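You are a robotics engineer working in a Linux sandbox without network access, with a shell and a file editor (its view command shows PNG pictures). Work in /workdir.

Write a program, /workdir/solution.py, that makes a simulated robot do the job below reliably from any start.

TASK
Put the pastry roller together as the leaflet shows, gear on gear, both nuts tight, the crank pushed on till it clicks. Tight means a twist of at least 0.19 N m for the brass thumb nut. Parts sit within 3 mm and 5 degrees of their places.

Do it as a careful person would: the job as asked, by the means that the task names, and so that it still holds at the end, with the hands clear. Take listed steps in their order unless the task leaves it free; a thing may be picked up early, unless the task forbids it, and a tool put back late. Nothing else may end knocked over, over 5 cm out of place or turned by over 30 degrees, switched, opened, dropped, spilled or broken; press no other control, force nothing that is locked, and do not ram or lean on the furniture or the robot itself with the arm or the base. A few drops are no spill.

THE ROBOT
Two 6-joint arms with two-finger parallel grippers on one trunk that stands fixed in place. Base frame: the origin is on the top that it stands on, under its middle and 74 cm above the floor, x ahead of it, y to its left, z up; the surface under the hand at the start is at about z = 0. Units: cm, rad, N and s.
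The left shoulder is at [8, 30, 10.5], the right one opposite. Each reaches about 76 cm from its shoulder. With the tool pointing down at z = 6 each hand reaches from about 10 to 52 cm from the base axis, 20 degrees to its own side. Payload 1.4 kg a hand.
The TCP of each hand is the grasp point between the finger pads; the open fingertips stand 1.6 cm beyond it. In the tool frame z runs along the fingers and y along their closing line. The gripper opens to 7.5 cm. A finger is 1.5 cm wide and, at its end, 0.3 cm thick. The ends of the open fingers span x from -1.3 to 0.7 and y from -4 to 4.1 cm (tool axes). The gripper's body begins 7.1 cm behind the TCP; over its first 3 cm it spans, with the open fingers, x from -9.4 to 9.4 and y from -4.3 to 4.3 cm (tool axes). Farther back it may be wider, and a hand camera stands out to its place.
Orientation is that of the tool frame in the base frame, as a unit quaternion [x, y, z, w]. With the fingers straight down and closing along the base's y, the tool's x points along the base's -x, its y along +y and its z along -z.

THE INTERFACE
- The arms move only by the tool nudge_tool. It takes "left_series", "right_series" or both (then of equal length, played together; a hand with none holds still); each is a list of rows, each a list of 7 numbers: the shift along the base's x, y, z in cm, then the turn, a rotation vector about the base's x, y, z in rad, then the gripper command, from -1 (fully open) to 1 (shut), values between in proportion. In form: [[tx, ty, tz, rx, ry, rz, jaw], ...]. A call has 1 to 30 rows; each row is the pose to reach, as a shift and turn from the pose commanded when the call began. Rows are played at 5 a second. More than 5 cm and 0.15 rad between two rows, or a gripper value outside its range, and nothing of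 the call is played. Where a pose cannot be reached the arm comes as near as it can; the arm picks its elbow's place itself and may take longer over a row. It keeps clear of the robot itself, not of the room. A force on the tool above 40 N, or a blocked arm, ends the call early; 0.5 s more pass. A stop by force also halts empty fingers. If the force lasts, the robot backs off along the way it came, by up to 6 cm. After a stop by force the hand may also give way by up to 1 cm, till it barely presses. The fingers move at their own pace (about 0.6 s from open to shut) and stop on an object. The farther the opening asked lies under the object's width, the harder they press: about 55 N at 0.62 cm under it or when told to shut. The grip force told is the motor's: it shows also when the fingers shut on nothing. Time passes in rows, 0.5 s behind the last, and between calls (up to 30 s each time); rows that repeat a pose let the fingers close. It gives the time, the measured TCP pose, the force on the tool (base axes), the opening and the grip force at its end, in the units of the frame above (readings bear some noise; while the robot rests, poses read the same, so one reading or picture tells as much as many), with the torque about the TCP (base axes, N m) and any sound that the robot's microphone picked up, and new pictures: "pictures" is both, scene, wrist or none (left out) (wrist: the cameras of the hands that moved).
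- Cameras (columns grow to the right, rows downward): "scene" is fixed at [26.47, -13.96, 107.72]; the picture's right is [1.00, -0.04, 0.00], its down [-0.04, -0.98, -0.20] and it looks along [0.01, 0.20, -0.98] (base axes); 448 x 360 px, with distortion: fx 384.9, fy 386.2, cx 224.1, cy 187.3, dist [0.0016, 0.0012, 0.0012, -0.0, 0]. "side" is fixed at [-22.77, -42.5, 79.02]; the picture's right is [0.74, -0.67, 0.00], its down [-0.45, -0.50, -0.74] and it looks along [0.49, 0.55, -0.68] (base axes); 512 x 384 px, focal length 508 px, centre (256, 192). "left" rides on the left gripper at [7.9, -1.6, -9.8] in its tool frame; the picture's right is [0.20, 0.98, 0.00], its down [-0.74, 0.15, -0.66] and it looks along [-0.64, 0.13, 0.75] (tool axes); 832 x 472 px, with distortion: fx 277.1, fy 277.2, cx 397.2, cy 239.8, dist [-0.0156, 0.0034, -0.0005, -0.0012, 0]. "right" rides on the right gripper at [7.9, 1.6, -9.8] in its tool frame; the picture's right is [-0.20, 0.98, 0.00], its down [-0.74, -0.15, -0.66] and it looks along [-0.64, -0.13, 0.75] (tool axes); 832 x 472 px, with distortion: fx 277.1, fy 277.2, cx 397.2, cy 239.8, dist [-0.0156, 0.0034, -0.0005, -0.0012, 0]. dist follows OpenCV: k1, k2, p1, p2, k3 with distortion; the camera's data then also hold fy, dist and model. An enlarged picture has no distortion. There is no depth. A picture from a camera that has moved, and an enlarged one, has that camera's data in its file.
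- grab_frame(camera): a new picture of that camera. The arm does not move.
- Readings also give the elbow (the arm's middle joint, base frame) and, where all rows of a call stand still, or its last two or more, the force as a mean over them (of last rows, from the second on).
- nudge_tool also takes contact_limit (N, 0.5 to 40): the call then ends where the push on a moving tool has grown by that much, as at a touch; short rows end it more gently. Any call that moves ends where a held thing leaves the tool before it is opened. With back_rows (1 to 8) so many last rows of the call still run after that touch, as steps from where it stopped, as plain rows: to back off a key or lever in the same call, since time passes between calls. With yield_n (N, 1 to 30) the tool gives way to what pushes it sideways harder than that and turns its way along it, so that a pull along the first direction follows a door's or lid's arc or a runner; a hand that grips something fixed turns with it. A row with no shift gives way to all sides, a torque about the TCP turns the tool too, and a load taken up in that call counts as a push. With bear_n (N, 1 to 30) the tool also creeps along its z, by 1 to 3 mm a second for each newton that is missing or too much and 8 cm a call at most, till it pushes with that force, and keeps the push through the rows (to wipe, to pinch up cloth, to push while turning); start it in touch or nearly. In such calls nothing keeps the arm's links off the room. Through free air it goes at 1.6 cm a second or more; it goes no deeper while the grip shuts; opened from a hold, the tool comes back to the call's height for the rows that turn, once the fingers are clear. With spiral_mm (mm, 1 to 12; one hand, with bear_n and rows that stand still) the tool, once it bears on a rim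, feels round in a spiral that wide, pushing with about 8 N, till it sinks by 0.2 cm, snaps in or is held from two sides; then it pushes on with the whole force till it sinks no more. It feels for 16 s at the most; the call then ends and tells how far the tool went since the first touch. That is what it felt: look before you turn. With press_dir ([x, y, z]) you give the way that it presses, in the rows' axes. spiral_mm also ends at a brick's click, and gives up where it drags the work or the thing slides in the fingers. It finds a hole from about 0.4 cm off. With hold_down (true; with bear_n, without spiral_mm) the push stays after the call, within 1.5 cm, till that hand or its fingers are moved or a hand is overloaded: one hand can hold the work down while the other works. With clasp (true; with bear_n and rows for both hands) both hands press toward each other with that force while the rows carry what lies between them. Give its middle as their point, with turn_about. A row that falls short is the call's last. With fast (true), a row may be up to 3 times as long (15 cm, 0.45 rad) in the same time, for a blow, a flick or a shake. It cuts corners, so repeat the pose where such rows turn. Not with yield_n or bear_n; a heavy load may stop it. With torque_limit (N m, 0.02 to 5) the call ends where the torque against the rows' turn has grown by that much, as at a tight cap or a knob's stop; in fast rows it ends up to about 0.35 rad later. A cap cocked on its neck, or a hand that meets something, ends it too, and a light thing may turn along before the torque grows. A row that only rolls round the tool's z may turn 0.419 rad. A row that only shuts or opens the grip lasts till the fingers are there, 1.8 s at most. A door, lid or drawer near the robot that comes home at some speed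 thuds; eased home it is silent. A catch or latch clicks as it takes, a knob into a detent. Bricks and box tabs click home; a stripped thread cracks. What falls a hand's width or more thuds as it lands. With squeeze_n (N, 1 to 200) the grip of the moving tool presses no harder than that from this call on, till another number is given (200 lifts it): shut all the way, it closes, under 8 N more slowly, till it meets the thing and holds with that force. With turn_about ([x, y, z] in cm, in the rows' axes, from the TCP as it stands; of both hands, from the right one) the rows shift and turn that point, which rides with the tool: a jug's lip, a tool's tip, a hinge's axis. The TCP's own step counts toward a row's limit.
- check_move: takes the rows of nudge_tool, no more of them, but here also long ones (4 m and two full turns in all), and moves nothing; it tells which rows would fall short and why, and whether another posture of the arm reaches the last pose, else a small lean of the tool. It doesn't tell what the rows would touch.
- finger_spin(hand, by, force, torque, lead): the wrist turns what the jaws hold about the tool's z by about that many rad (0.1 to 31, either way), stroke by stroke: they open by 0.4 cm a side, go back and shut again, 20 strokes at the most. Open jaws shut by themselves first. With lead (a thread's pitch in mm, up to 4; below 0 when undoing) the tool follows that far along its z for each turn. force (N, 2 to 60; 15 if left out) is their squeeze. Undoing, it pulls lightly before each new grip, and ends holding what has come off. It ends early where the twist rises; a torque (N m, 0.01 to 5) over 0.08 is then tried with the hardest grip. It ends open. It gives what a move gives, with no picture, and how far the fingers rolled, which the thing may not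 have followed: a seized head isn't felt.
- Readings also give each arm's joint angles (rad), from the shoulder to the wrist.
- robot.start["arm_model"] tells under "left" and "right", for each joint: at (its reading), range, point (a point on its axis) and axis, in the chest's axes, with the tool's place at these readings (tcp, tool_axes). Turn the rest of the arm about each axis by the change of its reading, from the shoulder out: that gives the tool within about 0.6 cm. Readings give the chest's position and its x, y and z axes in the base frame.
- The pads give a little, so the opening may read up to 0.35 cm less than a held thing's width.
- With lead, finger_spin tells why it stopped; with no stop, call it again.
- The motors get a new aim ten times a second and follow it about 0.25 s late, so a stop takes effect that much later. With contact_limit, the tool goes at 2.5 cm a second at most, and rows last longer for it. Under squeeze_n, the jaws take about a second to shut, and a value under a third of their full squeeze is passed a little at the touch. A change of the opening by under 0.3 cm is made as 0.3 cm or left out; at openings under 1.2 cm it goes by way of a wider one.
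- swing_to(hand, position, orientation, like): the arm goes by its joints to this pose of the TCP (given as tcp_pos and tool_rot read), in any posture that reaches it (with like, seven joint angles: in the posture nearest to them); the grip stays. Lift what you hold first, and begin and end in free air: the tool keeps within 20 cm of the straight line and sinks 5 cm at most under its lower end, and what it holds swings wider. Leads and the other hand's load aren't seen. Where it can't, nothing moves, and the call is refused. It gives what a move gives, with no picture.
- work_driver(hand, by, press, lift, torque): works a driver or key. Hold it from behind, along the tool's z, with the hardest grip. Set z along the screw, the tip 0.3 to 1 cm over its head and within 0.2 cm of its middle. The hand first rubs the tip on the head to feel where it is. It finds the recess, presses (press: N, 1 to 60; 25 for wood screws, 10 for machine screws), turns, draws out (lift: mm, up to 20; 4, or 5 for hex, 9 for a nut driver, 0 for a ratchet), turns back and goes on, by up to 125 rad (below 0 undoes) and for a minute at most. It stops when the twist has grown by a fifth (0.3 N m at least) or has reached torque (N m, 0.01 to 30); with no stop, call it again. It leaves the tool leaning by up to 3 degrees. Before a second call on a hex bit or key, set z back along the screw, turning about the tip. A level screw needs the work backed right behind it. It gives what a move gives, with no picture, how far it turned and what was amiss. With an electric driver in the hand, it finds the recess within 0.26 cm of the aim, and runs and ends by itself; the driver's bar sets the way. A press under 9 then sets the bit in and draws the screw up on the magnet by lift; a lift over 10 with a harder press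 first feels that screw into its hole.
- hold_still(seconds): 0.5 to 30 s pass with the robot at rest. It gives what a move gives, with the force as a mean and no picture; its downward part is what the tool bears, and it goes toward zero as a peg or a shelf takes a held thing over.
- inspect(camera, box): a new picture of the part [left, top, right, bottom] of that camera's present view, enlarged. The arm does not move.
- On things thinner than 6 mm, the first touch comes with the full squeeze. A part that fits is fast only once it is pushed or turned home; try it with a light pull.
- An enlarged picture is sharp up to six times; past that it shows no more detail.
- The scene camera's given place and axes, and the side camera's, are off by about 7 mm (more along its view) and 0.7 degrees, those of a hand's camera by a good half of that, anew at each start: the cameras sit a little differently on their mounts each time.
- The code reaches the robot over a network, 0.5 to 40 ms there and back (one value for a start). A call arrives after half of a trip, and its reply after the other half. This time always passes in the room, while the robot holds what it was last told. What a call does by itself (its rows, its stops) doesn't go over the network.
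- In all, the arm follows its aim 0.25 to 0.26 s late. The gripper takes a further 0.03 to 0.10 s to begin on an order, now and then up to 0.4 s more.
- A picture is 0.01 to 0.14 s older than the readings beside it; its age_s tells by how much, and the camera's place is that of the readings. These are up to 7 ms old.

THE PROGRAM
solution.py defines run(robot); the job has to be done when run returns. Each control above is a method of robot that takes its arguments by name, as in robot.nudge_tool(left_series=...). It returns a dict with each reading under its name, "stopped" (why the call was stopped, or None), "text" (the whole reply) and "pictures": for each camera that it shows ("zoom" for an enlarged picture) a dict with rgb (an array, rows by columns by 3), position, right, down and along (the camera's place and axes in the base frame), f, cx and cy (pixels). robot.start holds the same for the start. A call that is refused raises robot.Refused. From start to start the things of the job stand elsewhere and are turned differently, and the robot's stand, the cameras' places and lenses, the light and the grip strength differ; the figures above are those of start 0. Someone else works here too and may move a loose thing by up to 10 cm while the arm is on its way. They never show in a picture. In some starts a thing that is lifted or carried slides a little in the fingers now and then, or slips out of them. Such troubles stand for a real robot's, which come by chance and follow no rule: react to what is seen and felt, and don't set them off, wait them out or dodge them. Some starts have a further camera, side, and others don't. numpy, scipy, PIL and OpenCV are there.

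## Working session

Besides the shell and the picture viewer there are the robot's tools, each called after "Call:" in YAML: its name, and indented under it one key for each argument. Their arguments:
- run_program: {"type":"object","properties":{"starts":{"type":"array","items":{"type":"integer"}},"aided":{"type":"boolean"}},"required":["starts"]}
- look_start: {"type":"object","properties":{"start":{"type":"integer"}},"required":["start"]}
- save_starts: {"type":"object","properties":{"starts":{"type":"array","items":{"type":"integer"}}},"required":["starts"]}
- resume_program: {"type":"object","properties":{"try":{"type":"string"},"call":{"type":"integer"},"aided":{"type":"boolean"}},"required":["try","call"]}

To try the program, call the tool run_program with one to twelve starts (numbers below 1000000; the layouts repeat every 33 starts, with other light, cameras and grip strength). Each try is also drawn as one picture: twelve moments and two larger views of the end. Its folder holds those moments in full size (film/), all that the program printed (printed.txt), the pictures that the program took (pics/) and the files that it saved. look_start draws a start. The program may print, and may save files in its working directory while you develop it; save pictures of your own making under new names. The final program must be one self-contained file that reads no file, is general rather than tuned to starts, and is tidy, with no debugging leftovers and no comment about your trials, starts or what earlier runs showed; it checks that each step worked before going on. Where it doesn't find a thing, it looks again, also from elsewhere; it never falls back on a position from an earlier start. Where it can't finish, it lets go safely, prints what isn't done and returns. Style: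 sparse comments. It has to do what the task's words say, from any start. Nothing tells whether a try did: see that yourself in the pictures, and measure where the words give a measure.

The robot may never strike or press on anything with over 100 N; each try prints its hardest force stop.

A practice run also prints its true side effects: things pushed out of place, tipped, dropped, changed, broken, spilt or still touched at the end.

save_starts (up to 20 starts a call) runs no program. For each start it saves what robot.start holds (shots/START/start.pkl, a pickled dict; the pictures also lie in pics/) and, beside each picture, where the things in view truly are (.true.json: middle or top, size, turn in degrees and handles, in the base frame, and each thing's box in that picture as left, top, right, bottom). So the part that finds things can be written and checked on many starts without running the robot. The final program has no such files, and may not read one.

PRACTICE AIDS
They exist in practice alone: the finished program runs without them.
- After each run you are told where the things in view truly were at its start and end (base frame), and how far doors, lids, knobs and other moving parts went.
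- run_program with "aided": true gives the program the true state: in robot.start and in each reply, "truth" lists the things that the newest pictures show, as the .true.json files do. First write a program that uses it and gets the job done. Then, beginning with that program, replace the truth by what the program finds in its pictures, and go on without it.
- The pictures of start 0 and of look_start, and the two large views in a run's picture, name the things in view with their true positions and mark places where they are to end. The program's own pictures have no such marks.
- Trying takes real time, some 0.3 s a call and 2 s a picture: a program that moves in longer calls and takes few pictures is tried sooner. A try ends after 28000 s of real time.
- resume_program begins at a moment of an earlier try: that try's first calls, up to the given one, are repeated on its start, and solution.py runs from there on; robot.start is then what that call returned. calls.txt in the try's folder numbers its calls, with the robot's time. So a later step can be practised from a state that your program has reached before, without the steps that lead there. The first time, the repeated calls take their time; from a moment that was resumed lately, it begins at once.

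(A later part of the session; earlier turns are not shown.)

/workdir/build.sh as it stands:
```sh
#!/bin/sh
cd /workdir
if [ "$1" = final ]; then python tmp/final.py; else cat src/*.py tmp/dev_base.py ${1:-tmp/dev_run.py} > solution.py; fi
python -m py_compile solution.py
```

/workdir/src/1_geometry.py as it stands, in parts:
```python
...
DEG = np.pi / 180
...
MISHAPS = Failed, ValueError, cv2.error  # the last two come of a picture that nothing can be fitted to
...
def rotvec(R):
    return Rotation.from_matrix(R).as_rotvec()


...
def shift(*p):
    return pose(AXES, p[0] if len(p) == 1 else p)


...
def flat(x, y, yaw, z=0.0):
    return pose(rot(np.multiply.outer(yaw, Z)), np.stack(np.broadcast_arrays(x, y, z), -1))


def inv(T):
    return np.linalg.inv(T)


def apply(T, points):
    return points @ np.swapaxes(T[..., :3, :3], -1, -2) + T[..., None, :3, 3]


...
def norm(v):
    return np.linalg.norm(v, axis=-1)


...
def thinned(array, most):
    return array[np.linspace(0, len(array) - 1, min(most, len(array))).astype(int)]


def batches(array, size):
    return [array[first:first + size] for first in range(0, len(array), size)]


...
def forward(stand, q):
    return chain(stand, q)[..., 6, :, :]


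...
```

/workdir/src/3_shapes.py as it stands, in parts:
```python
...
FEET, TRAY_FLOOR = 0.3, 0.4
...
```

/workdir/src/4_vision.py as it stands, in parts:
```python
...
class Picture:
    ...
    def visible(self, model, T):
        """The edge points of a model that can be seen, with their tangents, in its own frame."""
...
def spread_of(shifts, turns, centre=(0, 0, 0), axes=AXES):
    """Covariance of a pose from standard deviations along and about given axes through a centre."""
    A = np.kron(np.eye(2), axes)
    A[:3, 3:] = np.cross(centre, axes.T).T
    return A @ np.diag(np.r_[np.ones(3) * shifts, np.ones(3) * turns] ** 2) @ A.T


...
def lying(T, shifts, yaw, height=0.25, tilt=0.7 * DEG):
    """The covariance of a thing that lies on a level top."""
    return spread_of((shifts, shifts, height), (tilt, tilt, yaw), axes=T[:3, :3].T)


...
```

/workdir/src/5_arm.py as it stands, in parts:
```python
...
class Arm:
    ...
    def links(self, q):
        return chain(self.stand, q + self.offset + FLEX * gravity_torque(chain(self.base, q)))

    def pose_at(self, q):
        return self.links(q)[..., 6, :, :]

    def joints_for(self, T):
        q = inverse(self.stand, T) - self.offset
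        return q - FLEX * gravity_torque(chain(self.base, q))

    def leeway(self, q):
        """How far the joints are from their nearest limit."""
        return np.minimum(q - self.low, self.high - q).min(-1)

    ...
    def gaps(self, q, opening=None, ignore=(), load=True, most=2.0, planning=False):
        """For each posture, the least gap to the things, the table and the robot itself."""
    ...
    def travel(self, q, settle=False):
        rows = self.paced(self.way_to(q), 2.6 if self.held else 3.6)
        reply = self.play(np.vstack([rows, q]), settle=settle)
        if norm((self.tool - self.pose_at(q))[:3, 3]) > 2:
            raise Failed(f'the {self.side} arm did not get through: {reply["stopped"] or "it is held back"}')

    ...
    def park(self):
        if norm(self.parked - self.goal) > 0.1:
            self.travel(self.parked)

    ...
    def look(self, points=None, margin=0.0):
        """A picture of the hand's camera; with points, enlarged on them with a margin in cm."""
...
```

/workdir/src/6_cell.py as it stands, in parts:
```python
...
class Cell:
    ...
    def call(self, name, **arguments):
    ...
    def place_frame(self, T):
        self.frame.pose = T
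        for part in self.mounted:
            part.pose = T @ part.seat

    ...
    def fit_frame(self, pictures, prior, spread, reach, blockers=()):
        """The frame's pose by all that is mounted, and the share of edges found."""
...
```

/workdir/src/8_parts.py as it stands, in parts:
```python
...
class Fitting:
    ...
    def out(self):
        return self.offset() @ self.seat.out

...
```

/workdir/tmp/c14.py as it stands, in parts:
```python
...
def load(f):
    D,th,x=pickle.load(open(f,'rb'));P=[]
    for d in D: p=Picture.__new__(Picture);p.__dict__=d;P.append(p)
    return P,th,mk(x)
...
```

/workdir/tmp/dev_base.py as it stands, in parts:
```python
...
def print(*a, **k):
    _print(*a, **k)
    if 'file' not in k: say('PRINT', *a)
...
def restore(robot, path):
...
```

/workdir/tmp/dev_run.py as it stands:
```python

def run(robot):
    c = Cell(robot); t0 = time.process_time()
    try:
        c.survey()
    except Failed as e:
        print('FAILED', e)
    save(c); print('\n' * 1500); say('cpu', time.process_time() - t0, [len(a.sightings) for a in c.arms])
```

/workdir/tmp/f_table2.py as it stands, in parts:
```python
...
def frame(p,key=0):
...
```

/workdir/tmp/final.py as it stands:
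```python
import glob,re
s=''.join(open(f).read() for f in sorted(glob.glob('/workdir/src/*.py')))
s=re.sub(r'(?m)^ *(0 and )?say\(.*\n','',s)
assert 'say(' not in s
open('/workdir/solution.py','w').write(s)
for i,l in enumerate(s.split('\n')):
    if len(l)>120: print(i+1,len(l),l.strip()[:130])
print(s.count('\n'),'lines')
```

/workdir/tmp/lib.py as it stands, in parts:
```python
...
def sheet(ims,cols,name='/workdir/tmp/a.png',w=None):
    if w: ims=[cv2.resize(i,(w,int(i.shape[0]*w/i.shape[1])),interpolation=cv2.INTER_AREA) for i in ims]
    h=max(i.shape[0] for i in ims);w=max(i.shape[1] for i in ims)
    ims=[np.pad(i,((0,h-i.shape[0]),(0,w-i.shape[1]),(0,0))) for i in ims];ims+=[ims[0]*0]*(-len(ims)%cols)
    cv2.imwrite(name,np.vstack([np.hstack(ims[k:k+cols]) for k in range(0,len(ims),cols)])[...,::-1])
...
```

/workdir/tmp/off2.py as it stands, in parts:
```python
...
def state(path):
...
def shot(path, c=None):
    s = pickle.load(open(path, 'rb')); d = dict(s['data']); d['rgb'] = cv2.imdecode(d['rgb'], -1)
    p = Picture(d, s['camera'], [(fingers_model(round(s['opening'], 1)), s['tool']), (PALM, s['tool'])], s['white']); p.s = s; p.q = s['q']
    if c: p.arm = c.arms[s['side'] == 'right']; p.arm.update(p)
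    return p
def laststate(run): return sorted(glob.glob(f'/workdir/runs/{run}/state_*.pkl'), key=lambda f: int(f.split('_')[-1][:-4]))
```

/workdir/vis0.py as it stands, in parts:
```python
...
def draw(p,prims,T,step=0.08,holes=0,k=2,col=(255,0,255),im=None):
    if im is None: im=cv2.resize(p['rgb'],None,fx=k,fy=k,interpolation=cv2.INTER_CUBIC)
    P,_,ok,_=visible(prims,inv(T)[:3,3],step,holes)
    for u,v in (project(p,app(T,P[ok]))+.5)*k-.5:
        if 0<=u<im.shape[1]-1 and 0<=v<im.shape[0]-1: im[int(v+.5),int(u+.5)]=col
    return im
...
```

```bash
cd /workdir && sed -n 100,175p src/1_geometry.py; cat > tmp/t25.py <<'EOF'
exec(open('/workdir/tmp/off2.py').read())
def say(*a): pass
q=np.array([0.64,0.94,-0.71,1.09,1.08,0.28])
for r in ('039_start193','038_start160','033_start127'):
    c=state(laststate(r)[0]); a=c.arms[1]; T=a.pose_at(q); print(r,T[:3,3],(T@a.given_mount)[:3,3],rotvec(T[:3,:3])/DEG)
# all right-arm pictures late in the run that show the frame
c=state('/workdir/runs/039_start193/state_688.pkl'); F=flat(18.5,2.9,10*DEG,FEET)
for f in sorted(glob.glob('/workdir/runs/039_start193/shots/*'))[:]:
    n=int(f[-8:-4])
    if n<675 or n>830: continue
    p=shot(f,c); c.place_frame(F)
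    nv=len(p.visible(c.assembly,F)[0])
    if nv<300: continue
    T,fo=c.fit_frame([p],F,lying(F,1.2,2*DEG,0.5,1*DEG),0.7)
    print(n,p.arm.side,p.q.round(2),nv,round(fo,2),(T[:3,3]-F[:3,3]).round(2),(rotvec(T[:3,:3]@F[:3,:3].T)/DEG).round(1))
EOF
OMP_NUM_THREADS=1 python tmp/t25.py; grep -n "FETCH" runs/039_start193/log.txt | cut -c1-60 | head -24
```

```text
def shortest_way(nodes, free):
    """The shortest way from node 0 to node 1 whose legs are all free, or None."""
    lengths, free = norm(nodes[:, None] - nodes) ** 1.2 + 0.3, functools.cache(free)
    for _ in range(300):
        onward, way = dijkstra(lengths, indices=1, return_predecessors=True)[1], [0]
        if onward[0] < 0:
            break
        while way[-1] != 1:
            way.append(onward[way[-1]])
        blocked = next((leg for leg in sorted(zip(way, way[1:]), key=min) if not free(*sorted(leg))), None)
        if blocked is None:
            return nodes[way]
        lengths[blocked] = lengths[blocked[::-1]] = np.inf
    return None


# -------------------------------------------------------------- kinematics

JOINT_AXES = np.array([Z, Y, Y, Y, Z, X])
LINKS = np.array([[0, 0, 0], [2, 0, 10.5], [0, 0, 26.4], [24.5, 0, 6], [7.4, 0, 0], [0, 0, 0]])
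FLANGE = pose(np.array([-Z, Y, X]).T, (16.63, 0, -4.4))
LOW = np.array([-2.5, -1.536, -1.536, -1.536, -1.536, -2.059])
HIGH = np.array([2.5, 2.059, 1.483, 1.536, 1.536, 2.059])
STIFFNESS = np.array([8000, 8000, 8000, 1000, 1000, 1000.0])
FRICTION_LAG = np.array([4, 7, 9, 7, 7.5, 8]) * 1e-3
FLEX = np.array([0, 0.8, 1, 5, 14, 7]) * 1e-5
HOME = pose(rot(np.pi * Y), (33.6, 0, 11.5))  # here the tool's position is read rightly
ERROR_MEANS = np.r_[0, 0.005, -0.002, np.zeros(7), -0.017, np.zeros(7)]  # joint offsets, stand, camera mount
ERROR_SIZES = np.r_[[0.007] * 3, [0.05] * 3, [2] * 3, 0.004, 0.007, 0.001, [0.4] * 3, [0.005] * 3]


def chain(stand, q):
    """The poses of the six joints and of the tool."""
    T, poses = stand, []
    for i in range(6):
        T = T @ pose(rot(q[..., i, None] * JOINT_AXES[i]), LINKS[i])
        poses.append(T)
    return np.stack(poses + [T @ FLANGE], -3)


def forward(stand, q):
    return chain(stand, q)[..., 6, :, :]


def inverse(stand, T):
    """Joint angles for a tool pose; out of reach gives angles beyond the limits."""
    F = inv(stand) @ T @ inv(FLANGE)
    w = F[..., :3, 3]
    yaw = np.arctan2(w[..., 1], w[..., 0])
    M = rot(-yaw[..., None] * Z) @ F[..., :3, :3]
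    pitch = np.arctan2(-M[..., 2, 0], M[..., 0, 0])
    pitch = wrap(pitch - 1) + 1
    r = norm(w[..., :2]) - LINKS[1, 0] - LINKS[4, 0] * np.cos(pitch)
    z = w[..., 2] - LINKS[1, 2] + LINKS[4, 0] * np.sin(pitch)
    upper, fore = norm(LINKS[2]), norm(LINKS[3])
    bend = np.arccos(np.clip((r * r + z * z - upper ** 2 - fore ** 2) / (2 * upper * fore), -1, 1))
    shoulder = np.arctan2(r, z) - np.arctan2(fore * np.sin(bend), upper + fore * np.cos(bend))
    elbow = np.where(bend > 0, bend - np.arctan2(LINKS[3, 0], LINKS[3, 2]), -3)
    return np.stack([yaw, shoulder, elbow, pitch - shoulder - elbow, np.arcsin(np.clip(M[..., 1, 0], -1, 1)),
                     np.arctan2(-M[..., 1, 2], M[..., 1, 1])], -1)


def jacobian(links, point):
    axes = np.einsum('...jab,jb->...ja', links[..., :6, :3, :3], JOINT_AXES)
    arms = point[..., None, :] - links[..., :6, :3, 3]
    return np.swapaxes(np.concatenate([np.cross(axes, arms), axes], -1), -1, -2)


def gravity_torque(links):
    torque = 0
    for link, point, weight in ((1, LINKS[2], 12), (2, LINKS[3], 10), (6, (-3.5, 0, -11), 10)):
        centre = apply(links[..., link, :, :], np.array([point]))[..., 0, :]
        torque = torque - weight * jacobian(links, centre)[..., 2, :] * (np.arange(6) <= link)
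    return torque
039_start193 [36.707  9.424 11.433] [34.53  -0.657 18.725] [  26.198 -134.754  -77.262]
038_start160 [36.632  9.363 11.379] [34.387 -0.699 18.681] [  26.382 -134.835  -77.1  ]
033_start127 [36.68   9.439 11.462] [34.325 -0.655 18.686] [  26.699 -134.599  -77.475]
695 left [ 0.01 -0.51  0.81  0.86 -0.98 -1.3 ] 795 0.43 [ 0.13 -0.01  0.02] [-0.2 -0.4 -0.1]
708 left [ 0.33  0.42  0.14  0.82 -1.   -1.62] 474 0.55 [ 0.07  0.   -0.05] [-0.2 -0.2  0.1]
710 left [-0.2   0.47 -0.85  1.45 -0.18 -1.86] 440 0.55 [0.1  0.17 0.01] [ 0.1  0.1 -0.3]
740 left [-0.8  -0.11 -0.04  1.29 -0.16  1.37] 825 0.46 [ 0.11 -0.01 -0.04] [-0.1  0.2 -0.2]
754 left [ 0.19  0.22 -0.39  1.42 -0.62  1.88] 454 0.51 [ 0.12 -0.03  0.01] [-0.3  0.  -0.2]
756 left [-0.67  0.06 -0.54  1.41  0.03  1.9 ] 528 0.59 [0.24 0.11 0.1 ] [ 0.  -0.  -0.2]
786 left [-1.34 -0.12 -0.    1.44 -0.39  0.01] 730 0.46 [ 0.25 -0.03 -0.12] [-0.1 -0.4  0.1]
799 left [ 0.68  0.03  0.29  1.14 -1.02 -1.49] 695 0.55 [ 0.06  0.07 -0.02] [-0.2 -0.1 -0.2]
801 left [-0.68 -0.03 -0.35  1.07  0.14 -1.71] 410 0.58 [0.24 0.13 0.09] [ 0.2 -0.2  0. ]
830 left [-0.91 -0.11 -0.18  1.42 -0.71 -0.48] 879 0.51 [ 0.21  0.01 -0.03] [-0.1 -0.2 -0.1]
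55:[174 479s 719] FETCH feed table right [-2.5  0.   7.3] [ 
89:[194 526s 779] FETCH bearing left [0.   0.63 2.1 ] [-0. -
98:[208 564s 826] FETCH bearing right [-0.   -0.8   2.08] [ 
121:[229 614s 888] FETCH bearing left [0.   0.63 2.1 ] [-0. 
129:[243 650s 930] FETCH bearing right [-0.   -0.97  2.04] [
153:[265 703s 1003] FETCH long roller right [-2.8  0.   0.6]
180:[288 755s 1064] FETCH spacer left [0.   0.37 3.28] [-0. 
205:[311 809s 1138] FETCH spacer left [0.  0.2 3.3] [-0. -0.
213:[323 839s 1176] FETCH spacer right [-0.   -0.54  3.24] [
236:[343 888s 1240] FETCH short roller right [0.17 0.   0.58
268:[365 941s 1305] FETCH pressure block left [0.   0.1  2.2
276:[378 978s 1347] FETCH pressure block right [-0.   -0.27 
301:[402 1035s 1420] FETCH pressure block left [-0.   -0.07 
309:[416 1074s 1462] FETCH pressure block right [-0.   -0.44
333:[438 1127s 1528] FETCH cap left [0.   0.44 1.89] [-0.   
354:[458 1170s 1582] FETCH cap left [0.   0.44 1.89] [-0.   
377:[478 1213s 1640] FETCH nut left [-0.12  0.21  1.87] [ 0.
439:[588 1393s 2037] FETCH nut left [-0.21  0.12  1.87] [ 0.
503:[674 1558s 2407] FETCH crank right [5.04 4.4  0.94] [-0.
546:[715 1676s 2544] FETCH crank right [5.04 4.4  0.94] [-0.
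591:[762 1816s 2709] FETCH crank right [5.04 4.4  0.94] [-0.
636:[806 1949s 2866] FETCH crank right [5.04 4.4  0.94] [-0.
680:[849 2075s 3014] FETCH crank right [5.04 4.4  0.94] [-0.
725:[890 2198s 3156] FETCH crank right [5.04 4.4  0.94] [-0.
```

```bash
cd /workdir && cat > tmp/t26.py <<'EOF'
exec(open('/workdir/tmp/off2.py').read())
def say(*a): pass
cases=pickle.load(open('/workdir/tmp/see_cases.pkl','rb'))
rows=[]
cache={}
for d,st,s,n,f,tw in cases:
    if d not in cache: cache={d:state(f'{d}/state_{st}.pkl')}
    c=cache[d]; sh=pickle.load(open(f'{d}/shots/{n:04d}.pkl','rb')); a=c.arms[sh['side']=='right']; q=sh['q']
    dd=(a.pose_at(q)-forward(a.base,q))[:3,3]; F=sh['things'][0][1]
    rows.append((norm(dd),d[-12:],s,a.side,q.round(2),dd.round(2),(F[:3,:3]@tw[:3]).round(2),f))
rows.sort(key=lambda r:-r[0])
for r in rows[:25]: print(round(r[0],2),*r[1:])
print()
rows.sort(key=lambda r:r[4][2])
for r in rows[:12]: print(round(r[0],2),*r[1:])
EOF
OMP_NUM_THREADS=1 python tmp/t26.py
```

```text
4.37 039_start193 1 right [ 1.55  0.29 -0.36  1.34  0.02 -0.24] [ 2.32 -3.61 -0.82] [-0.16  0.06  0.04] 0.48
4.36 039_start193 7 right [ 1.55  0.32 -0.4   1.36  0.02 -0.24] [ 2.32 -3.6  -0.8 ] [-0.05 -0.06  0.02] 0.37
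4.32 038_start160 7 right [ 1.53  0.33 -0.45  1.38  0.04 -0.33] [ 2.23 -3.59 -0.89] [-0.12  0.04 -0.02] 0.52
3.94 038_start160 0 right [ 1.33  0.08  0.18  1.02 -0.32  1.02] [ 1.82 -3.35 -1.01] [ 0.09 -0.1   0.02] 0.54
3.61 038_start160 3 right [ 1.24  0.31 -0.28  1.25  0.06  0.94] [ 1.6  -3.11 -0.88] [ 0.12  0.13 -0.05] 0.47
3.57 039_start193 3 right [ 1.23  0.25 -0.18  1.22  0.08  1.02] [ 1.64 -3.05 -0.85] [ 0.2   0.12 -0.03] 0.41
3.5 038_start160 8 right [ 1.11  0.57 -0.79  1.38  0.21 -0.74] [ 1.11 -3.08 -1.24] [ 0.1   0.09 -0.02] 0.52
3.49 039_start193 8 right [ 1.09  0.5  -0.67  1.35  0.2  -0.69] [ 1.06 -3.12 -1.15] [-0.04 -0.05  0.  ] 0.39
3.49 039_start193 5 right [ 1.09  0.48 -0.65  1.33  0.21 -0.67] [ 1.05 -3.1  -1.21] [-0.01 -0.08 -0.02] 0.47
3.48 038_start160 2 right [ 1.09  0.54 -0.73  1.35  0.23 -0.75] [ 1.06 -3.08 -1.22] [-0.11  0.12 -0.05] 0.56
3.45 039_start193 2 right [ 1.08  0.47 -0.59  1.31  0.19 -0.66] [ 1.02 -3.1  -1.12] [-0.12  0.03 -0.05] 0.49
3.41 039_start193 0 right [ 1.18  0.21  0.06  1.2  -0.02  0.97] [ 1.51 -3.04 -0.34] [ 0.16  0.01 -0.01] 0.55
3.06 039_start193 6 right [ 1.06  0.28 -0.13  1.12  0.34  0.85] [ 1.33 -2.67 -0.7 ] [ 0.17  0.07 -0.03] 0.39
3.06 038_start160 6 right [ 1.06  0.39 -0.31  1.24  0.37  0.73] [ 1.28 -2.72 -0.56] [ 0.09 -0.12  0.01] 0.47
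3.03 036_start135 9 left [-1.15  0.07 -0.12  1.25  0.18 -0.57] [ 1.4   2.51 -0.98] [ 0.19 -0.04  0.01] 0.45
2.98 036_start135 11 left [-1.15  0.04 -0.09  1.26 -0.   -0.05] [ 1.44  2.46 -0.87] [ 0.3  -0.03 -0.03] 0.49
2.86 036_start135 4 left [-1.1   0.2  -0.31  1.42  0.09 -0.52] [ 1.28  2.46 -0.69] [-0.01  0.07 -0.01] 0.49
2.83 036_start135 7 left [-1.1   0.21 -0.26  1.39  0.09 -0.51] [ 1.28  2.45 -0.63] [ 0.17 -0.12 -0.02] 0.37
2.27 039_start179 1 right [ 1.35  0.24 -0.29  1.32  0.24 -0.84] [ 0.51 -1.97 -1.01] [-0.21 -0.05  0.03] 0.55
2.27 035_start139 10 right [ 0.77 -0.13  0.1   1.18 -0.06  0.12] [ 0.37 -1.97 -1.05] [ 0.14 -0.04  0.02] 0.45
2.26 039_start179 7 right [ 1.34  0.25 -0.33  1.33  0.26 -0.84] [ 0.49 -1.95 -1.03] [-0.06 -0.   -0.04] 0.44
2.25 038_start172 10 right [ 0.76 -0.14  0.09  1.18 -0.08  0.18] [ 0.43 -1.92 -1.1 ] [ 0.33 -0.05 -0.  ] 0.5
2.22 038_start172 12 right [ 0.78 -0.15  0.09  1.26 -0.01 -0.06] [ 0.43 -1.97 -0.92] [-0.02 -0.12 -0.02] 0.47
2.19 035_start139 12 right [ 0.77 -0.12  0.07  1.28  0.02 -0.12] [ 0.35 -2.   -0.83] [-0.01 -0.08 -0.01] 0.4
2.17 036_start171 0 right [ 0.97  0.81 -0.77  1.1   0.01  0.04] [-0.9   1.76  0.88] [-0.14  0.    0.  ] 0.6

1.26 039_start178 5 right [ 0.77  0.78 -0.87  1.4   0.69  1.88] [ 0.49 -0.45 -1.07] [ 0.17  0.09 -0.01] 0.54
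1.5 036_start135 6 right [ 0.96  0.72 -0.86  1.46  0.36  0.05] [ 0.45 -1.1  -0.92] [ 0.04 -0.    0.02] 0.45
1.67 035_start146 3 right [ 1.11  0.7  -0.84  1.38  0.08  0.4 ] [ 0.39 -1.35 -0.91] [-0.11 -0.04  0.01] 0.5
0.42 036_start141 6 right [ 0.91  0.75 -0.83  1.48  0.58  0.02] [-0.01  0.08 -0.41] [ 0.09  0.03 -0.01] 0.45
3.5 038_start160 8 right [ 1.11  0.57 -0.79  1.38  0.21 -0.74] [ 1.11 -3.08 -1.24] [ 0.1   0.09 -0.02] 0.52
0.22 039_start174 3 right [ 1.11  0.66 -0.78  1.33 -0.01  0.15] [ 0.02  0.16 -0.15] [ 0.09 -0.01  0.03] 0.63
2.17 036_start171 0 right [ 0.97  0.81 -0.77  1.1   0.01  0.04] [-0.9   1.76  0.88] [-0.14  0.    0.  ] 0.6
3.48 038_start160 2 right [ 1.09  0.54 -0.73  1.35  0.23 -0.75] [ 1.06 -3.08 -1.22] [-0.11  0.12 -0.05] 0.56
1.98 039_start193 13 right [ 0.64  0.94 -0.71  1.09  1.08  0.28] [ 1.34 -1.45 -0.14] [ 0.04 -0.05  0.  ] 0.07
0.3 036_start167 3 right [ 1.1   0.61 -0.69  1.3  -0.04  0.26] [ 0.2   0.07 -0.21] [ 0.03  0.12 -0.03] 0.63
0.29 035_start134 3 right [ 1.1   0.6  -0.68  1.29 -0.04  0.27] [ 0.22  0.08 -0.17] [ 0.09 -0.05 -0.  ] 0.55
3.49 039_start193 8 right [ 1.09  0.5  -0.67  1.35  0.2  -0.69] [ 1.06 -3.12 -1.15] [-0.04 -0.05  0.  ] 0.39
```

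```bash
cd /workdir && cat > tmp/t27.py <<'EOF'
exec(open('/workdir/tmp/off2.py').read())
def say(*a): pass
c=state('/workdir/runs/039_start193/state_688.pkl'); F=flat(18.6,2.92,10*DEG,FEET); part=c.arms[1].held; ims=[]
for n in (686,730,776,820,1024,1067):
    p=shot('/workdir/runs/039_start193/shots/%04d.pkl'%n,c); a=p.arm
    part.pose=p.s['tool']@p.s['held'][1]
    G=F@shift(1.7,-.45,0); c.place_frame(G); centre=np.array([11,2,7.])
    T,f=c.fit_frame([p],G,spread_of(0.5,2*DEG,centre),0.5,[part])
    true=F@inv(T)@a.pose_at(p.q)
    print(n,p.q.round(2),round(f,2),(true-a.pose_at(p.q))[:3,3].round(2),(rotvec(true[:3,:3]@a.pose_at(p.q)[:3,:3].T)/DEG).round(1),((a.joints_for(true)-p.q)/DEG).round(1))
    ims.append(draw(p,[(c.assembly,T)],900/p.size[0]))
print(a.links(p.q)[:,:3,3])
sheet(ims[:4],2)
EOF
OMP_NUM_THREADS=1 python tmp/t27.py; sed -n 503,532p runs/039_start193/log.txt | cut -c1-250 | grep -v see_held; sed -n 680,690p runs/039_start193/calls.txt | cut -c1-300
```

```text
686 [ 0.64  0.94 -0.71  1.09  1.08  0.28] 0.4 [-1.77  0.29 -0.05] [-0.9  0.1  0.6] [ 1.6 -3.9  7.  -4.3 -0.7  2.1]
730 [ 0.64  0.95 -0.72  1.1   1.07  0.29] 0.43 [-1.72  0.24 -0.14] [-0.2  0.6  0.7] [ 1.5 -3.7  7.3 -4.5  0.1  1.7]
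776 [ 0.65  0.91 -0.68  1.07  1.07  0.3 ] 0.45 [-1.66  0.27  0.03] [-0.7 -0.   0.9] [ 1.6 -3.1  5.4 -2.9 -0.6  1.2]
820 [ 0.64  0.96 -0.75  1.15  1.08  0.27] 0.43 [-1.92  0.38 -0.02] [-0.7  0.1  0.8] [ 1.8 -4.3  7.8 -4.8 -0.6  2.2]
1024 [ 0.69  0.97 -0.91  1.22  0.82  0.38] 0.47 [-1.78  0.5  -0.28] [-1.9  0.9  0.5] [ 2.  -2.5  5.  -2.1 -1.   2. ]
1067 [ 0.64  0.97 -0.77  1.14  1.08  0.27] 0.43 [-1.83  0.24 -0.11] [-0.2  0.4  0.4] [ 1.5 -4.8  9.3 -6.1 -0.1  2.4]
[[  9.059 -30.383  -0.498]
 [ 10.556 -29.275  10.028]
 [ 27.948 -16.246  25.019]
 [ 48.108  -1.117  25.972]
 [ 48.719  -0.647  18.612]
 [ 48.719  -0.647  18.612]
 [ 36.727   9.558  11.688]]
[674 1558s 2407] FETCH crank right [5.04 4.4  0.94] [-0.34  0.   -0.94] [60.  0.  0.] False
[677 1567s 2415] confirm crank 0.51 0.74 [-0.05  0.18 -0.06 -0.    0.    0.  ]
[678 1572s 2419]     learn [ 0.11 -0.    0.1 ] [-0.84  4.97 -1.72  4.78  0.6  -3.96] [0. 0. 0. 0. 0. 0.]
[679 1573s 2420] gripped 2.1 [ 0.08 -0.01  0.11]
[681 1575s 2424] lowest [2. 2. 2. 2. 2. 2. 2. 2. 2. 2.] 0.4529027133686152
[683 1585s 2438]     learn [ 0.22  0.05 -0.16] [ 0.73 -5.95 10.82  0.32  8.72 -1.14] [0. 0. 0. 0. 0. 0.]
[685 1585s 2440] see_frame [np.float64(0.07)] [ 0.03 -0.06 -0.    0.01 -0.02  0.55]
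[687 1585s 2443] see_frame [np.float64(0.15)] [-0.53  0.27 -0.02  0.08 -0.07 -1.82]
[687 1585s 2443] PRINT Mishap: the frame is not where it was.
[688 1585s 2445]    ALL 
[688 1585s 2445] saved mishap
[691 1595s 2454] rezero right [ 0.08  0.05 -0.65] [ -0.87 -12.23   0.28  -3.65   5.51   2.84]
[695 1609s 2473] see_frame [np.float64(0.43)] [-0.05 -0.08  0.01 -0.21 -0.28 -0.06]
680 1573.0 s inspect
681 1575.3 s nudge_tool
682 1582.0 s nudge_tool
683 1585.3 s nudge_tool
684 1585.3 s inspect
685 1585.3 s inspect
686 1586.1 s inspect
687 1586.2 s inspect
688 1587.0 s grab_frame
689 1587.8 s nudge_tool
690 1591.5 s nudge_tool
```

View /workdir/tmp/a.png

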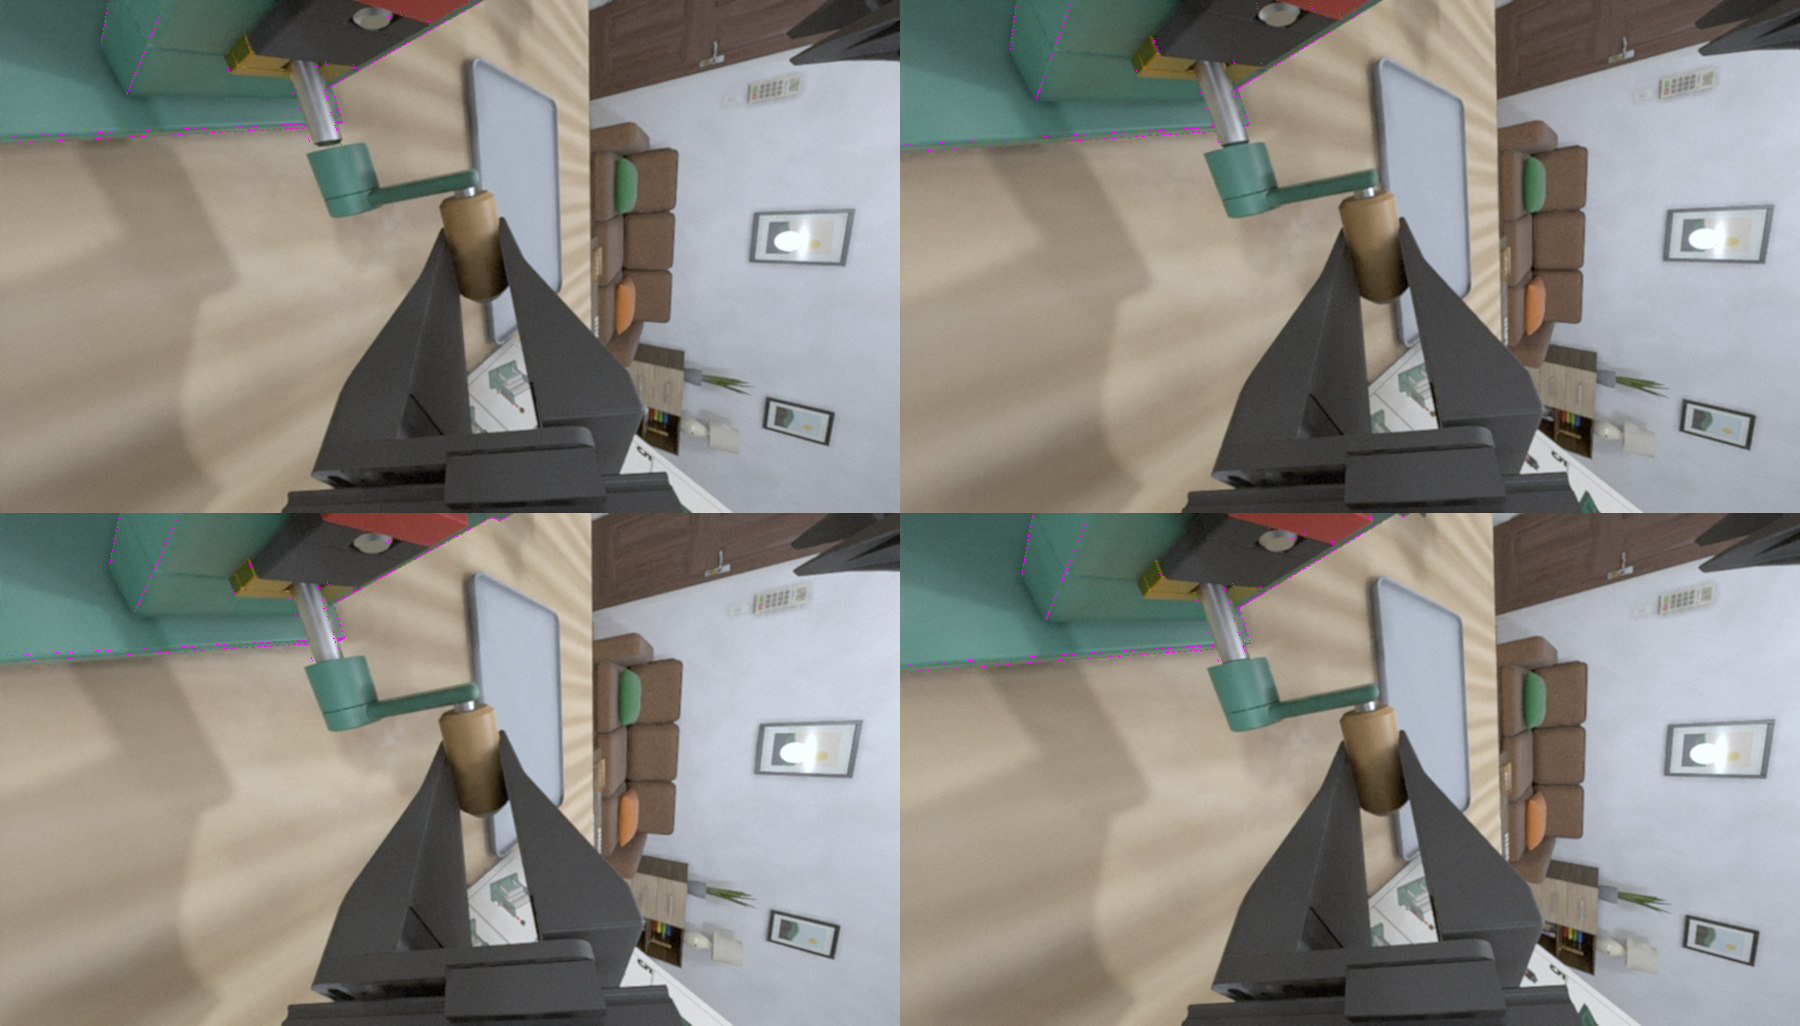

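```bash
cd /workdir && cat > tmp/t28.py <<'EOF'
exec(open('/workdir/tmp/off2.py').read())
def say(*a): pass
c=state('/workdir/runs/039_start193/state_688.pkl')
for n in (677,680,684,686,730,776,820,1024,1067):
    p=shot('/workdir/runs/039_start193/shots/%04d.pkl'%n,c); a=p.arm
    print(n,p.q.round(2),np.array(p.s['data']['position'])-(forward(a.base,p.q)@a.given_mount)[:3,3], (a.pose_at(p.q)-forward(a.base,p.q))[:3,3])
EOF
OMP_NUM_THREADS=1 python tmp/t28.py; grep -n "confirm crank\|found crank\|laid" runs/039_start193/log.txt | cut -c1-150 | tail -32; grep -n "FETCH crank" -A14 runs/038_start160/log.txt | grep -v see_held | cut -c1-200
```

```text
677 [-0.25  0.41  0.08  1.05  0.32  1.27] [-0.002  0.04  -0.029] [ 0.489  0.431 -0.257]
680 [-0.25  0.48  0.14  0.91  0.32  1.26] [-0.017 -0.024 -0.023] [ 0.47   0.476 -0.283]
684 [ 0.64  0.94 -0.71  1.09  1.08  0.28] [-0.028  0.015 -0.023] [ 1.337 -1.448 -0.137]
686 [ 0.64  0.94 -0.71  1.09  1.08  0.28] [-0.028  0.005 -0.043] [ 1.337 -1.448 -0.137]
730 [ 0.64  0.95 -0.72  1.1   1.07  0.29] [ 0.018  0.015 -0.039] [ 1.337 -1.449 -0.112]
776 [ 0.65  0.91 -0.68  1.07  1.07  0.3 ] [ 0.032 -0.05  -0.046] [ 1.324 -1.462 -0.156]
820 [ 0.64  0.96 -0.75  1.15  1.08  0.27] [-0.106  0.056 -0.015] [ 1.344 -1.431 -0.06 ]
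1024 [ 0.69  0.97 -0.91  1.22  0.82  0.38] [-0.008 -0.016 -0.027] [ 1.045 -1.721 -0.339]
1067 [ 0.64  0.97 -0.77  1.14  1.08  0.27] [-0.019  0.004 -0.046] [ 1.347 -1.442 -0.092]
589:[756 1796s 2689] found crank [(array([38.77,  9.01,  1.12]), array([0., 0., 1.]), 1.28)]
590:[762 1816s 2708] found crank [(array([38.76,  9.14,  1.17]), array([ 0., -0.,  1.]), 1.29)]
592:[765 1828s 2719] confirm crank 0.41 0.77 [ 0.53  0.86 -0.15  0.   -0.   -0.01]
633:[793 1907s 2826] laid [0.06 0.15 0.39]
634:[801 1929s 2847] found crank [(array([38.68,  8.9 ,  1.18]), array([0., 0., 1.]), 1.39)]
635:[806 1949s 2866] found crank [(array([38.73,  8.88,  1.19]), array([ 0., -0.,  1.]), 1.13)]
637:[810 1965s 2880] confirm crank 0.41 0.76 [ 0.55  0.9  -0.13  0.    0.   -0.  ]
677:[837 2039s 2979] laid [-0.   -0.01  0.1 ]
678:[845 2063s 3001] found crank [(array([38.63,  9.15,  1.38]), array([-0., -0.,  1.]), 1.56)]
679:[849 2075s 3014] found crank [(array([38.71,  9.01,  1.06]), array([-0.,  0.,  1.]), 1.5)]
681:[852 2089s 3026] confirm crank 0.45 0.79 [ 0.4   0.68 -0.14 -0.   -0.   -0.  ]
722:[879 2164s 3122] laid [0.1  0.08 0.24]
723:[886 2184s 3141] found crank [(array([38.76,  9.1 ,  1.19]), array([-0.,  0.,  1.]), 0.95)]
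724:[890 2198s 3156] found crank [(array([38.68,  8.97,  1.15]), array([0., 0., 1.]), 1.45)]
726:[893 2211s 3167] confirm crank 0.46 0.75 [ 0.44  0.89 -0.15 -0.   -0.   -0.  ]
765:[918 2276s 3258] laid [-0.05  0.17  0.25]
766:[925 2295s 3276] found crank [(array([ 42.16, -23.86,   1.89]), array([-0.,  0.,  1.]), 1.25)]
767:[930 2311s 3292] found crank [(array([ 43.53, -23.86,   1.36]), array([-0.,  0.,  1.]), 1.0)]
769:[933 2321s 3301] confirm crank 0.47 0.72 [ 0.31 -1.1   0.12 -0.01  0.    0.01]
806:[958 2387s 3400] laid [-0.    0.07  0.2 ]
807:[964 2400s 3413] found crank [(array([ 42.15, -20.67,   1.57]), array([-0., -0.,  1.]), 1.31)]
808:[970 2420s 3432] found crank [(array([ 41.97, -20.67,   1.5 ]), array([-0., -0.,  1.]), 1.31)]
810:[972 2426s 3438] confirm crank 0.51 0.74 [ 0.07  0.07  0.08 -0.   -0.   -0.  ]
849:[998 2494s 3523] laid [-0.05  0.07  0.25]
850:[1005 2510s 3538] found crank [(array([ 42.64, -23.89,   1.22]), array([ 0., -0.,  1.]), 1.14)]
851:[1010 2528s 3554] found crank [(array([ 42.3 , -23.93,   1.45]), array([-0., -0.,  1.]), 1.22)]
853:[1013 2540s 3564] confirm crank 0.53 0.71 [ 0.14  0.1   0.11 -0.    0.   -0.01]
894:[1041 2618s 3658] laid [0.05 0.04 0.33]
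895:[1048 2637s 3676] found crank [(array([38.63,  9.15,  1.13]), array([-0.,  0.,  1.]), 1.36)]
896:[1053 2653s 3691] found crank [(array([38.72,  9.07,  0.93]), array([-0.,  0.,  1.]), 1.3)]
898:[1056 2668s 3703] confirm crank 0.45 0.77 [ 0.39  0.73 -0.15 -0.   -0.    0.  ]
936:[1078 2720s 3763] laid [-0.06 -0.07  0.22]
571:[775 1955s 2708] FETCH crank right [4.7 4.4 1. ] [-0.  0. -1.] [0. 0. 0.] (array([39.18,  2.97]), np.float64(-161.75904646921356))
572-[778 1969s 2721] confirm crank 0.64 0.85 [-0.1  -0.44 -0.12  0.   -0.   -0.  ]
573-[779 1974s 2724]     learn [ 0.08 -0.04  0.51] [ 5.38 15.45  1.   -3.74 -7.88  4.9 ] [0. 0. 0. 0. 0. 0.]
574-[780 1978s 2727]     learn [-0.05  0.02  0.15] [ 0.31  9.41 -6.48  3.32 -2.44  1.56] [ 4.31 12.36  0.8  -2.99 -6.31  3.92]
575-[781 1979s 2728] gripped 2.07 [-0.1  -0.03  0.11]
577-[785 1989s 2742]     learn [ 0.07 -0.2   0.57] [-1.41 15.92 -1.18 -5.66 14.07 -0.99] [0. 0. 0. 0. 0. 0.]
579-[787 1994s 2749] laid [-0.05  0.01  0.17]
580:[789 1997s 2751] FETCH crank left [5.04 4.4  0.94] [-0.34  0.   -0.94] [-30.   0.   0.] False
581-[793 2011s 2764] confirm crank 0.52 0.82 [ 0.08 -0.12 -0.15 -0.   -0.01 -0.  ]
582-[794 2016s 2768]     learn [0.01 0.11 0.13] [-0.23  5.44 -4.79  0.25 -3.21 -1.61] [0. 0. 0. 0. 0. 0.]
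583-[795 2017s 2769] gripped 2.07 [-0.01  0.09  0.12]
587-[797 2019s 2773] lowest [2. 2. 2. 2. 2. 2. 2. 2. 2. 2.] 0.38332180899758583
588-[800 2034s 2793]     learn [ 0.01  0.06 -0.06] [-0.65 -2.52  1.9  -1.78 -1.92 -2.92] [0. 0. 0. 0. 0. 0.]
```

```bash
cd /workdir && cat > tmp/x20.py <<'EOF'

def run(robot):
    c = restore(robot, '/workdir/runs/039_start193/state_674.pkl'); a = c.arms[1]
    c.call('hold_still', seconds=0.5)
    c.arms[0].park()
    rnd = np.random.default_rng(1)
    q = rnd.uniform([0, 0, -1.1, -0.3, -1.2, -1.95], [1.4, 1.15, 0.3, 1.45, 1.2, 1.95], (20000, 6))
    L = a.links(q); cam = L[:, 6] @ a.mount
    loc = apply(inv(cam), thinned(c.frame.points, 30)); u, v = np.moveaxis(loc[..., :2] / np.maximum(loc[..., 2:], .1), -1, 0)
    free = ((np.abs(u) < 1.3) & (v > -0.8) & (v < 0.0)).mean(1)
    ok = np.flatnonzero((free > 0.7) & (norm(loc).mean(1) < 36) & (a.leeway(q) > 0.05) & (L[:, 6, 2, 3] > 10))
    ok = ok[a.gaps(q[ok], most=3) >= 3]
    r = norm(L[ok, 3, :2, 3] - a.stand[:2, 3])
    picks = [ok[i] for lo in (34, 38, 42, 44, 46, 48, 50) for i in np.flatnonzero((r > lo) & (r < lo + 2))[:6]]
    for i in picks:
        try:
            a.travel(q[i], settle=True)
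            p = a.look(c.frame.points, 4)
            say('POST', p.number, list(a.reading['joint angles']) if 'joint angles' in a.reading else a.reading, a.reading['elbow'], a.reading['tcp_pos'], a.reading['tool_rot'])
        except MISHAPS as e:
            say('skip', e)
    a.park()
EOF
./build.sh tmp/x20.py
```

```text
(no output)
```

Call:
resume_program:
  try: "039_start193"
  call: 674

```text
start 193: the program ran to its end; ended at 1686 s after 47 calls; force stops 0; side effects: none; picture: runs/040_start193/film.png
truly, at the start (base frame, cm): dough roller frame middle [27.5, 10.0, 7.8], turned -139.0 degrees; brass bearing middle [24.0, 43.4, 1.3], turned -90.0 degrees; brass bearing middle [30.8, 43.4, 1.3], turned -90.0 degrees; spacer block middle [24.0, 37.0, 2.3], turned -90.0 degrees; spacer block middle [30.8, 37.0, 2.3], turned -90.0 degrees; pressure block middle [24.0, 30.6, 1.1], turned -90.0 degrees; pressure block middle [30.8, 30.6, 1.1], turned -90.0 degrees; long-axle roller middle [32.5, -20.5, 2.3], turned 179.0 degrees; short-axle roller middle [25.5, -19.3, 2.3], turned -179.0 degrees; feed table middle [39.9, -10.2, 4.0], turned 74.0 degrees; cheek cap middle [41.5, 43.6, 1.0], turned -90.0 degrees; cheek cap middle [41.5, 37.8, 1.0], turned -90.0 degrees; crank middle [42.2, -28.0, 1.5], turned 0.0 degrees; brass thumb nut middle [38.0, 31.0, 1.2], turned -90.0 degrees; brass thumb nut middle [44.5, 31.0, 1.2], turned -90.0 degrees; grey tray middle [34.5, 37.0, 0.6], turned -90.0 degrees
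truly, at the end (base frame, cm): dough roller frame middle [18.5, 2.9, 7.8], turned 10.0 degrees; brass bearing middle [26.5, 6.4, 7.1], turned -170.0 degrees; brass bearing middle [9.8, 3.5, 7.1], turned -170.0 degrees; spacer block middle [26.5, 6.4, 9.9], turned -170.0 degrees; spacer block middle [9.8, 3.5, 9.9], turned -170.0 degrees; pressure block middle [26.6, 6.4, 12.5], turned -170.0 degrees; pressure block middle [9.8, 3.4, 12.5], turned -170.0 degrees; long-axle roller middle [18.9, 5.1, 7.4], turned 100.0 degrees; short-axle roller middle [17.5, 4.9, 11.2], turned -80.0 degrees; feed table middle [19.2, -1.0, 5.3], turned 10.0 degrees; cheek cap middle [26.6, 6.4, 13.8], turned -170.0 degrees; cheek cap middle [9.8, 3.5, 13.8], turned -170.0 degrees; crank middle [42.2, -28.0, 1.5], turned 0.0 degrees; brass thumb nut middle [9.4, 5.9, 15.1], turned -152.0 degrees; brass thumb nut middle [26.1, 8.9, 15.1], turned -140.0 degrees; yellow t-shirt middle [21.2, -50.0, 2.2], its own corners (two of the hem, then the upper outer ends) [[16.1, -52.3, 0.3], [21.6, -49.4, 0.2], [24.4, -56.2, 0.1], [16.8, -38.5, 0.2]], the middle of its top edge [25.7, -46.5, 0.2], 22% lying open
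```

```bash
cd /workdir && grep -c POST runs/040_start193/log.txt; head -3 runs/040_start193/log.txt | cut -c1-400; cat > tmp/t29.py <<'EOF'
exec(open('/workdir/tmp/off2.py').read())
def say(*a): pass
c=state('/workdir/runs/039_start193/state_674.pkl'); F=flat(18.6,2.92,10*DEG,FEET); out=[]
for f in sorted(glob.glob('/workdir/runs/040_start193/shots/*')):
    p=shot(f,c); a=p.arm; c.place_frame(F); best=(None,0)
    for sh in (0,1.5):
        G=shift(sh,0,0)@F; c.place_frame(G)
        T,fo=c.fit_frame([p],G,lying(F,1.0,2*DEG,0.5,1.5*DEG),0.7)
        if fo>best[1]: best=T,fo
    T,fo=best; M=a.pose_at(p.q); true=F@inv(T)@M; L=a.links(p.q)
    out.append((p.q,true,fo))
    print(f[-8:-4],p.q.round(2),'r',norm(L[3,:2,3]-a.stand[:2,3]).round(1),'tcp',M[:3,3].round(0),round(fo,2),(true-M)[:3,3].round(2),(rotvec(true[:3,:3]@M[:3,:3].T)/DEG).round(1),'frame',(F-T)[:3,3].round(2))
pickle.dump(out,open('/workdir/tmp/far.pkl','wb'))
EOF
OMP_NUM_THREADS=1 python tmp/t29.py
```

```text
18
[679 1573s 2053] POST 679 [0.6, 0.321, 0.0, 1.379, 1.358, 0.841, -0.838] [14.5, -24.19, 35.6] [29.44, -3.48, 16.22] [-0.626, 0.692, 0.349, 0.082]
[682 1581s 2061] POST 682 [1.185, 0.456, 0.0, 0.873, 1.278, 1.7, 1.714] [11.1, -17.41, 34.2] [22.44, 16.16, 25.25] [0.268, 0.924, 0.255, 0.094]
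[685 1589s 2069] POST 685 [0.492, 0.333, 0.0, 1.562, 1.227, 1.033, -0.648] [15.41, -25.0, 35.39] [31.9, -9.06, 10.23] [-0.522, 0.811, 0.264, 0.03]
0679 [ 0.6   0.32 -0.19  1.36  0.73 -0.84] r 35.1 tcp [30. -5. 16.] 0.43 [0.08 0.21 0.04] [-0.4 -0.2  0.7] frame [ 0.05 -0.02 -0.06]
0682 [ 1.18  0.45 -0.7   1.28 -0.13  1.71] r 35.8 tcp [24. 13. 23.] 0.45 [-0.01 -0.04  0.21] [0.3 0.1 0.1] frame [-0.03  0.06  0.17]
0685 [ 0.49  0.33 -0.01  1.23  0.54 -0.65] r 35.5 tcp [ 32. -11.  10.] 0.41 [ 0.09  0.06 -0.02] [-0.2 -0.2  0.4] frame [ 0.03 -0.05 -0.1 ]
0688 [ 0.59  0.34 -0.21  1.29  0.67  1.48] r 35.6 tcp [31.  1. 20.] 0.42 [-0.05  0.    0.05] [-0.  -0.   0.2] frame [-0.04 -0.04  0.04]
0690 [0.46 0.3  0.02 1.2  0.67 1.34] r 34.6 tcp [32. -3. 16.] 0.43 [-0.1   0.14 -0.03] [-0.4 -0.1  0.3] frame [-0.1  -0.02 -0.1 ]
0692 [ 0.39  0.34 -0.05  1.36  0.65  1.29] r 35.7 tcp [33. -6. 16.] 0.43 [ 0.01  0.15 -0.1 ] [-0.1 -0.2  0.2] frame [ 0.04  0.07 -0.17]
0694 [ 0.44  0.49 -0.01  1.21  0.77  0.89] r 38.8 tcp [32. -4. 12.] 0.5 [-0.24  0.09  0.02] [-0.1 -0.3  0.5] frame [-0.23 -0.02 -0.06]
0696 [ 0.49  0.49 -0.11  1.04  0.8   1.06] r 39.2 tcp [35.  0. 14.] 0.39 [-0.31  0.13 -0.02] [-0.1  0.   0.3] frame [-0.33  0.02 -0.02]
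0698 [ 0.45  0.53 -0.05  1.16  1.02  1.55] r 39.7 tcp [36.  1. 15.] 0.5 [-0.6   0.24  0.08] [-0.1 -0.5  0.3] frame [-0.5   0.13 -0.06]
0700 [0.3  0.5  0.01 1.11 0.78 1.78] r 38.7 tcp [40. -5. 10.] 0.41 [-0.39  0.18  0.03] [-0.3 -0.3  0.2] frame [-0.36  0.04 -0.13]
0703 [ 0.61  0.46 -0.29  1.37  0.86 -1.88] r 38.7 tcp [34. -1. 14.] 0.42 [-0.17  0.14  0.04] [-0.5 -0.5  0.4] frame [-0.07 -0.09 -0.14]
0706 [ 0.29  0.45 -0.12  1.19  0.98  0.94] r 38.5 tcp [38. -5. 18.] 0.41 [-0.59  0.35 -0.03] [-0.4 -0.1  0.6] frame [-0.65  0.02 -0.11]
0708 [ 0.49  0.68 -0.31  1.18  1.03  1.4 ] r 43.4 tcp [38.  4. 15.] 0.52 [-1.    0.23  0.07] [-0.2 -0.2  0.2] frame [-0.93  0.11 -0.  ]
0711 [ 0.62  0.7  -0.6   1.28  0.75 -1.47] r 43.9 tcp [40.  2. 11.] 0.41 [-1.15  0.18  0.01] [-0.4 -0.1  0.2] frame [-1.14  0.03 -0.02]
0714 [ 0.38  0.64 -0.16  1.1   1.05  1.35] r 42.1 tcp [40. -0. 13.] 0.47 [-0.92  0.23  0.03] [-0.3 -0.2  0.4] frame [-0.89  0.02 -0.07]
0716 [ 0.52  0.7  -0.28  1.17  0.88  1.08] r 43.7 tcp [36.  3. 11.] 0.42 [-0.81  0.18  0.07] [-0.1 -0.1  0.4] frame [-0.79  0.04  0.04]
0718 [ 0.34  0.72 -0.2   1.34  0.91  1.  ] r 43.4 tcp [37. -4. 10.] 0.43 [-0.89  0.28 -0.06] [-0.6 -0.1  0.6] frame [-0.94  0.01 -0.16]
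0720 [ 0.57  0.79 -0.56  1.3   0.79  1.78] r 45.9 tcp [39.  7. 13.] 0.5 [-1.34  0.32  0.  ] [-0.4 -0.   0.5] frame [-1.3   0.08  0.03]
```

```bash
cd /workdir && cat > tmp/x20.py <<'EOF'

def run(robot):
    c = restore(robot, '/workdir/runs/039_start193/state_674.pkl'); a = c.arms[1]
    c.call('hold_still', seconds=0.5)
    c.arms[0].park()
    rnd = np.random.default_rng(2)
    q = rnd.uniform([-0.8, -0.6, -1.15, -0.5, -1.3, -1.95], [1.6, 1.2, 1.0, 1.48, 1.3, 1.95], (100000, 6))
    T = np.vstack([a.pose_at(b) for b in batches(q, 5000)]); cam = T @ a.mount
    crank = [p for p in c.parts if p.kind.name == 'crank'][0]
    for thing, count, share, far in ((crank, 60, 0.95, 30), (c.frame, 60, 0.55, 38)):
        loc = apply(inv(cam), thinned(thing.points, 20)); u, v = np.moveaxis(loc[..., :2] / np.maximum(loc[..., 2:], .1), -1, 0)
        free = ((np.abs(u) < 1.3) & (v > -0.8) & ((v < -0.1) | ((v < .5) & (np.abs(u) > .7)))).mean(1)
        ok = np.flatnonzero((free > share) & (norm(loc).mean(1) < far) & (a.leeway(q) > 0.05) & (T[:, 2, 3] > 8))
        ok = ok[:3000]
        ok = np.concatenate([b[a.gaps(q[b], most=3) >= 3] for b in batches(ok, 500)])
        x = q[ok] * [1, 3, 2, 1, 1.5, 0.3]; picks = [0]
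        while len(picks) < count:
            picks.append(norm(x[:, None] - x[picks]).min(1).argmax())
        picks = list(ok[picks])
        while picks:
            i = min(picks, key=lambda i: norm(q[i] - a.goal)); picks.remove(i)
            try:
                a.travel(q[i], settle=True)
                p = a.look(thing.points, 4)
                say('POST', p.number, thing.kind.name, a.reading['joint angles'], a.reading['elbow'], a.reading['tcp_pos'], a.reading['tool_rot'])
            except MISHAPS as e:
                say('skip', e)
    a.park()
EOF
./build.sh tmp/x20.py
```

```text
(no output)
```

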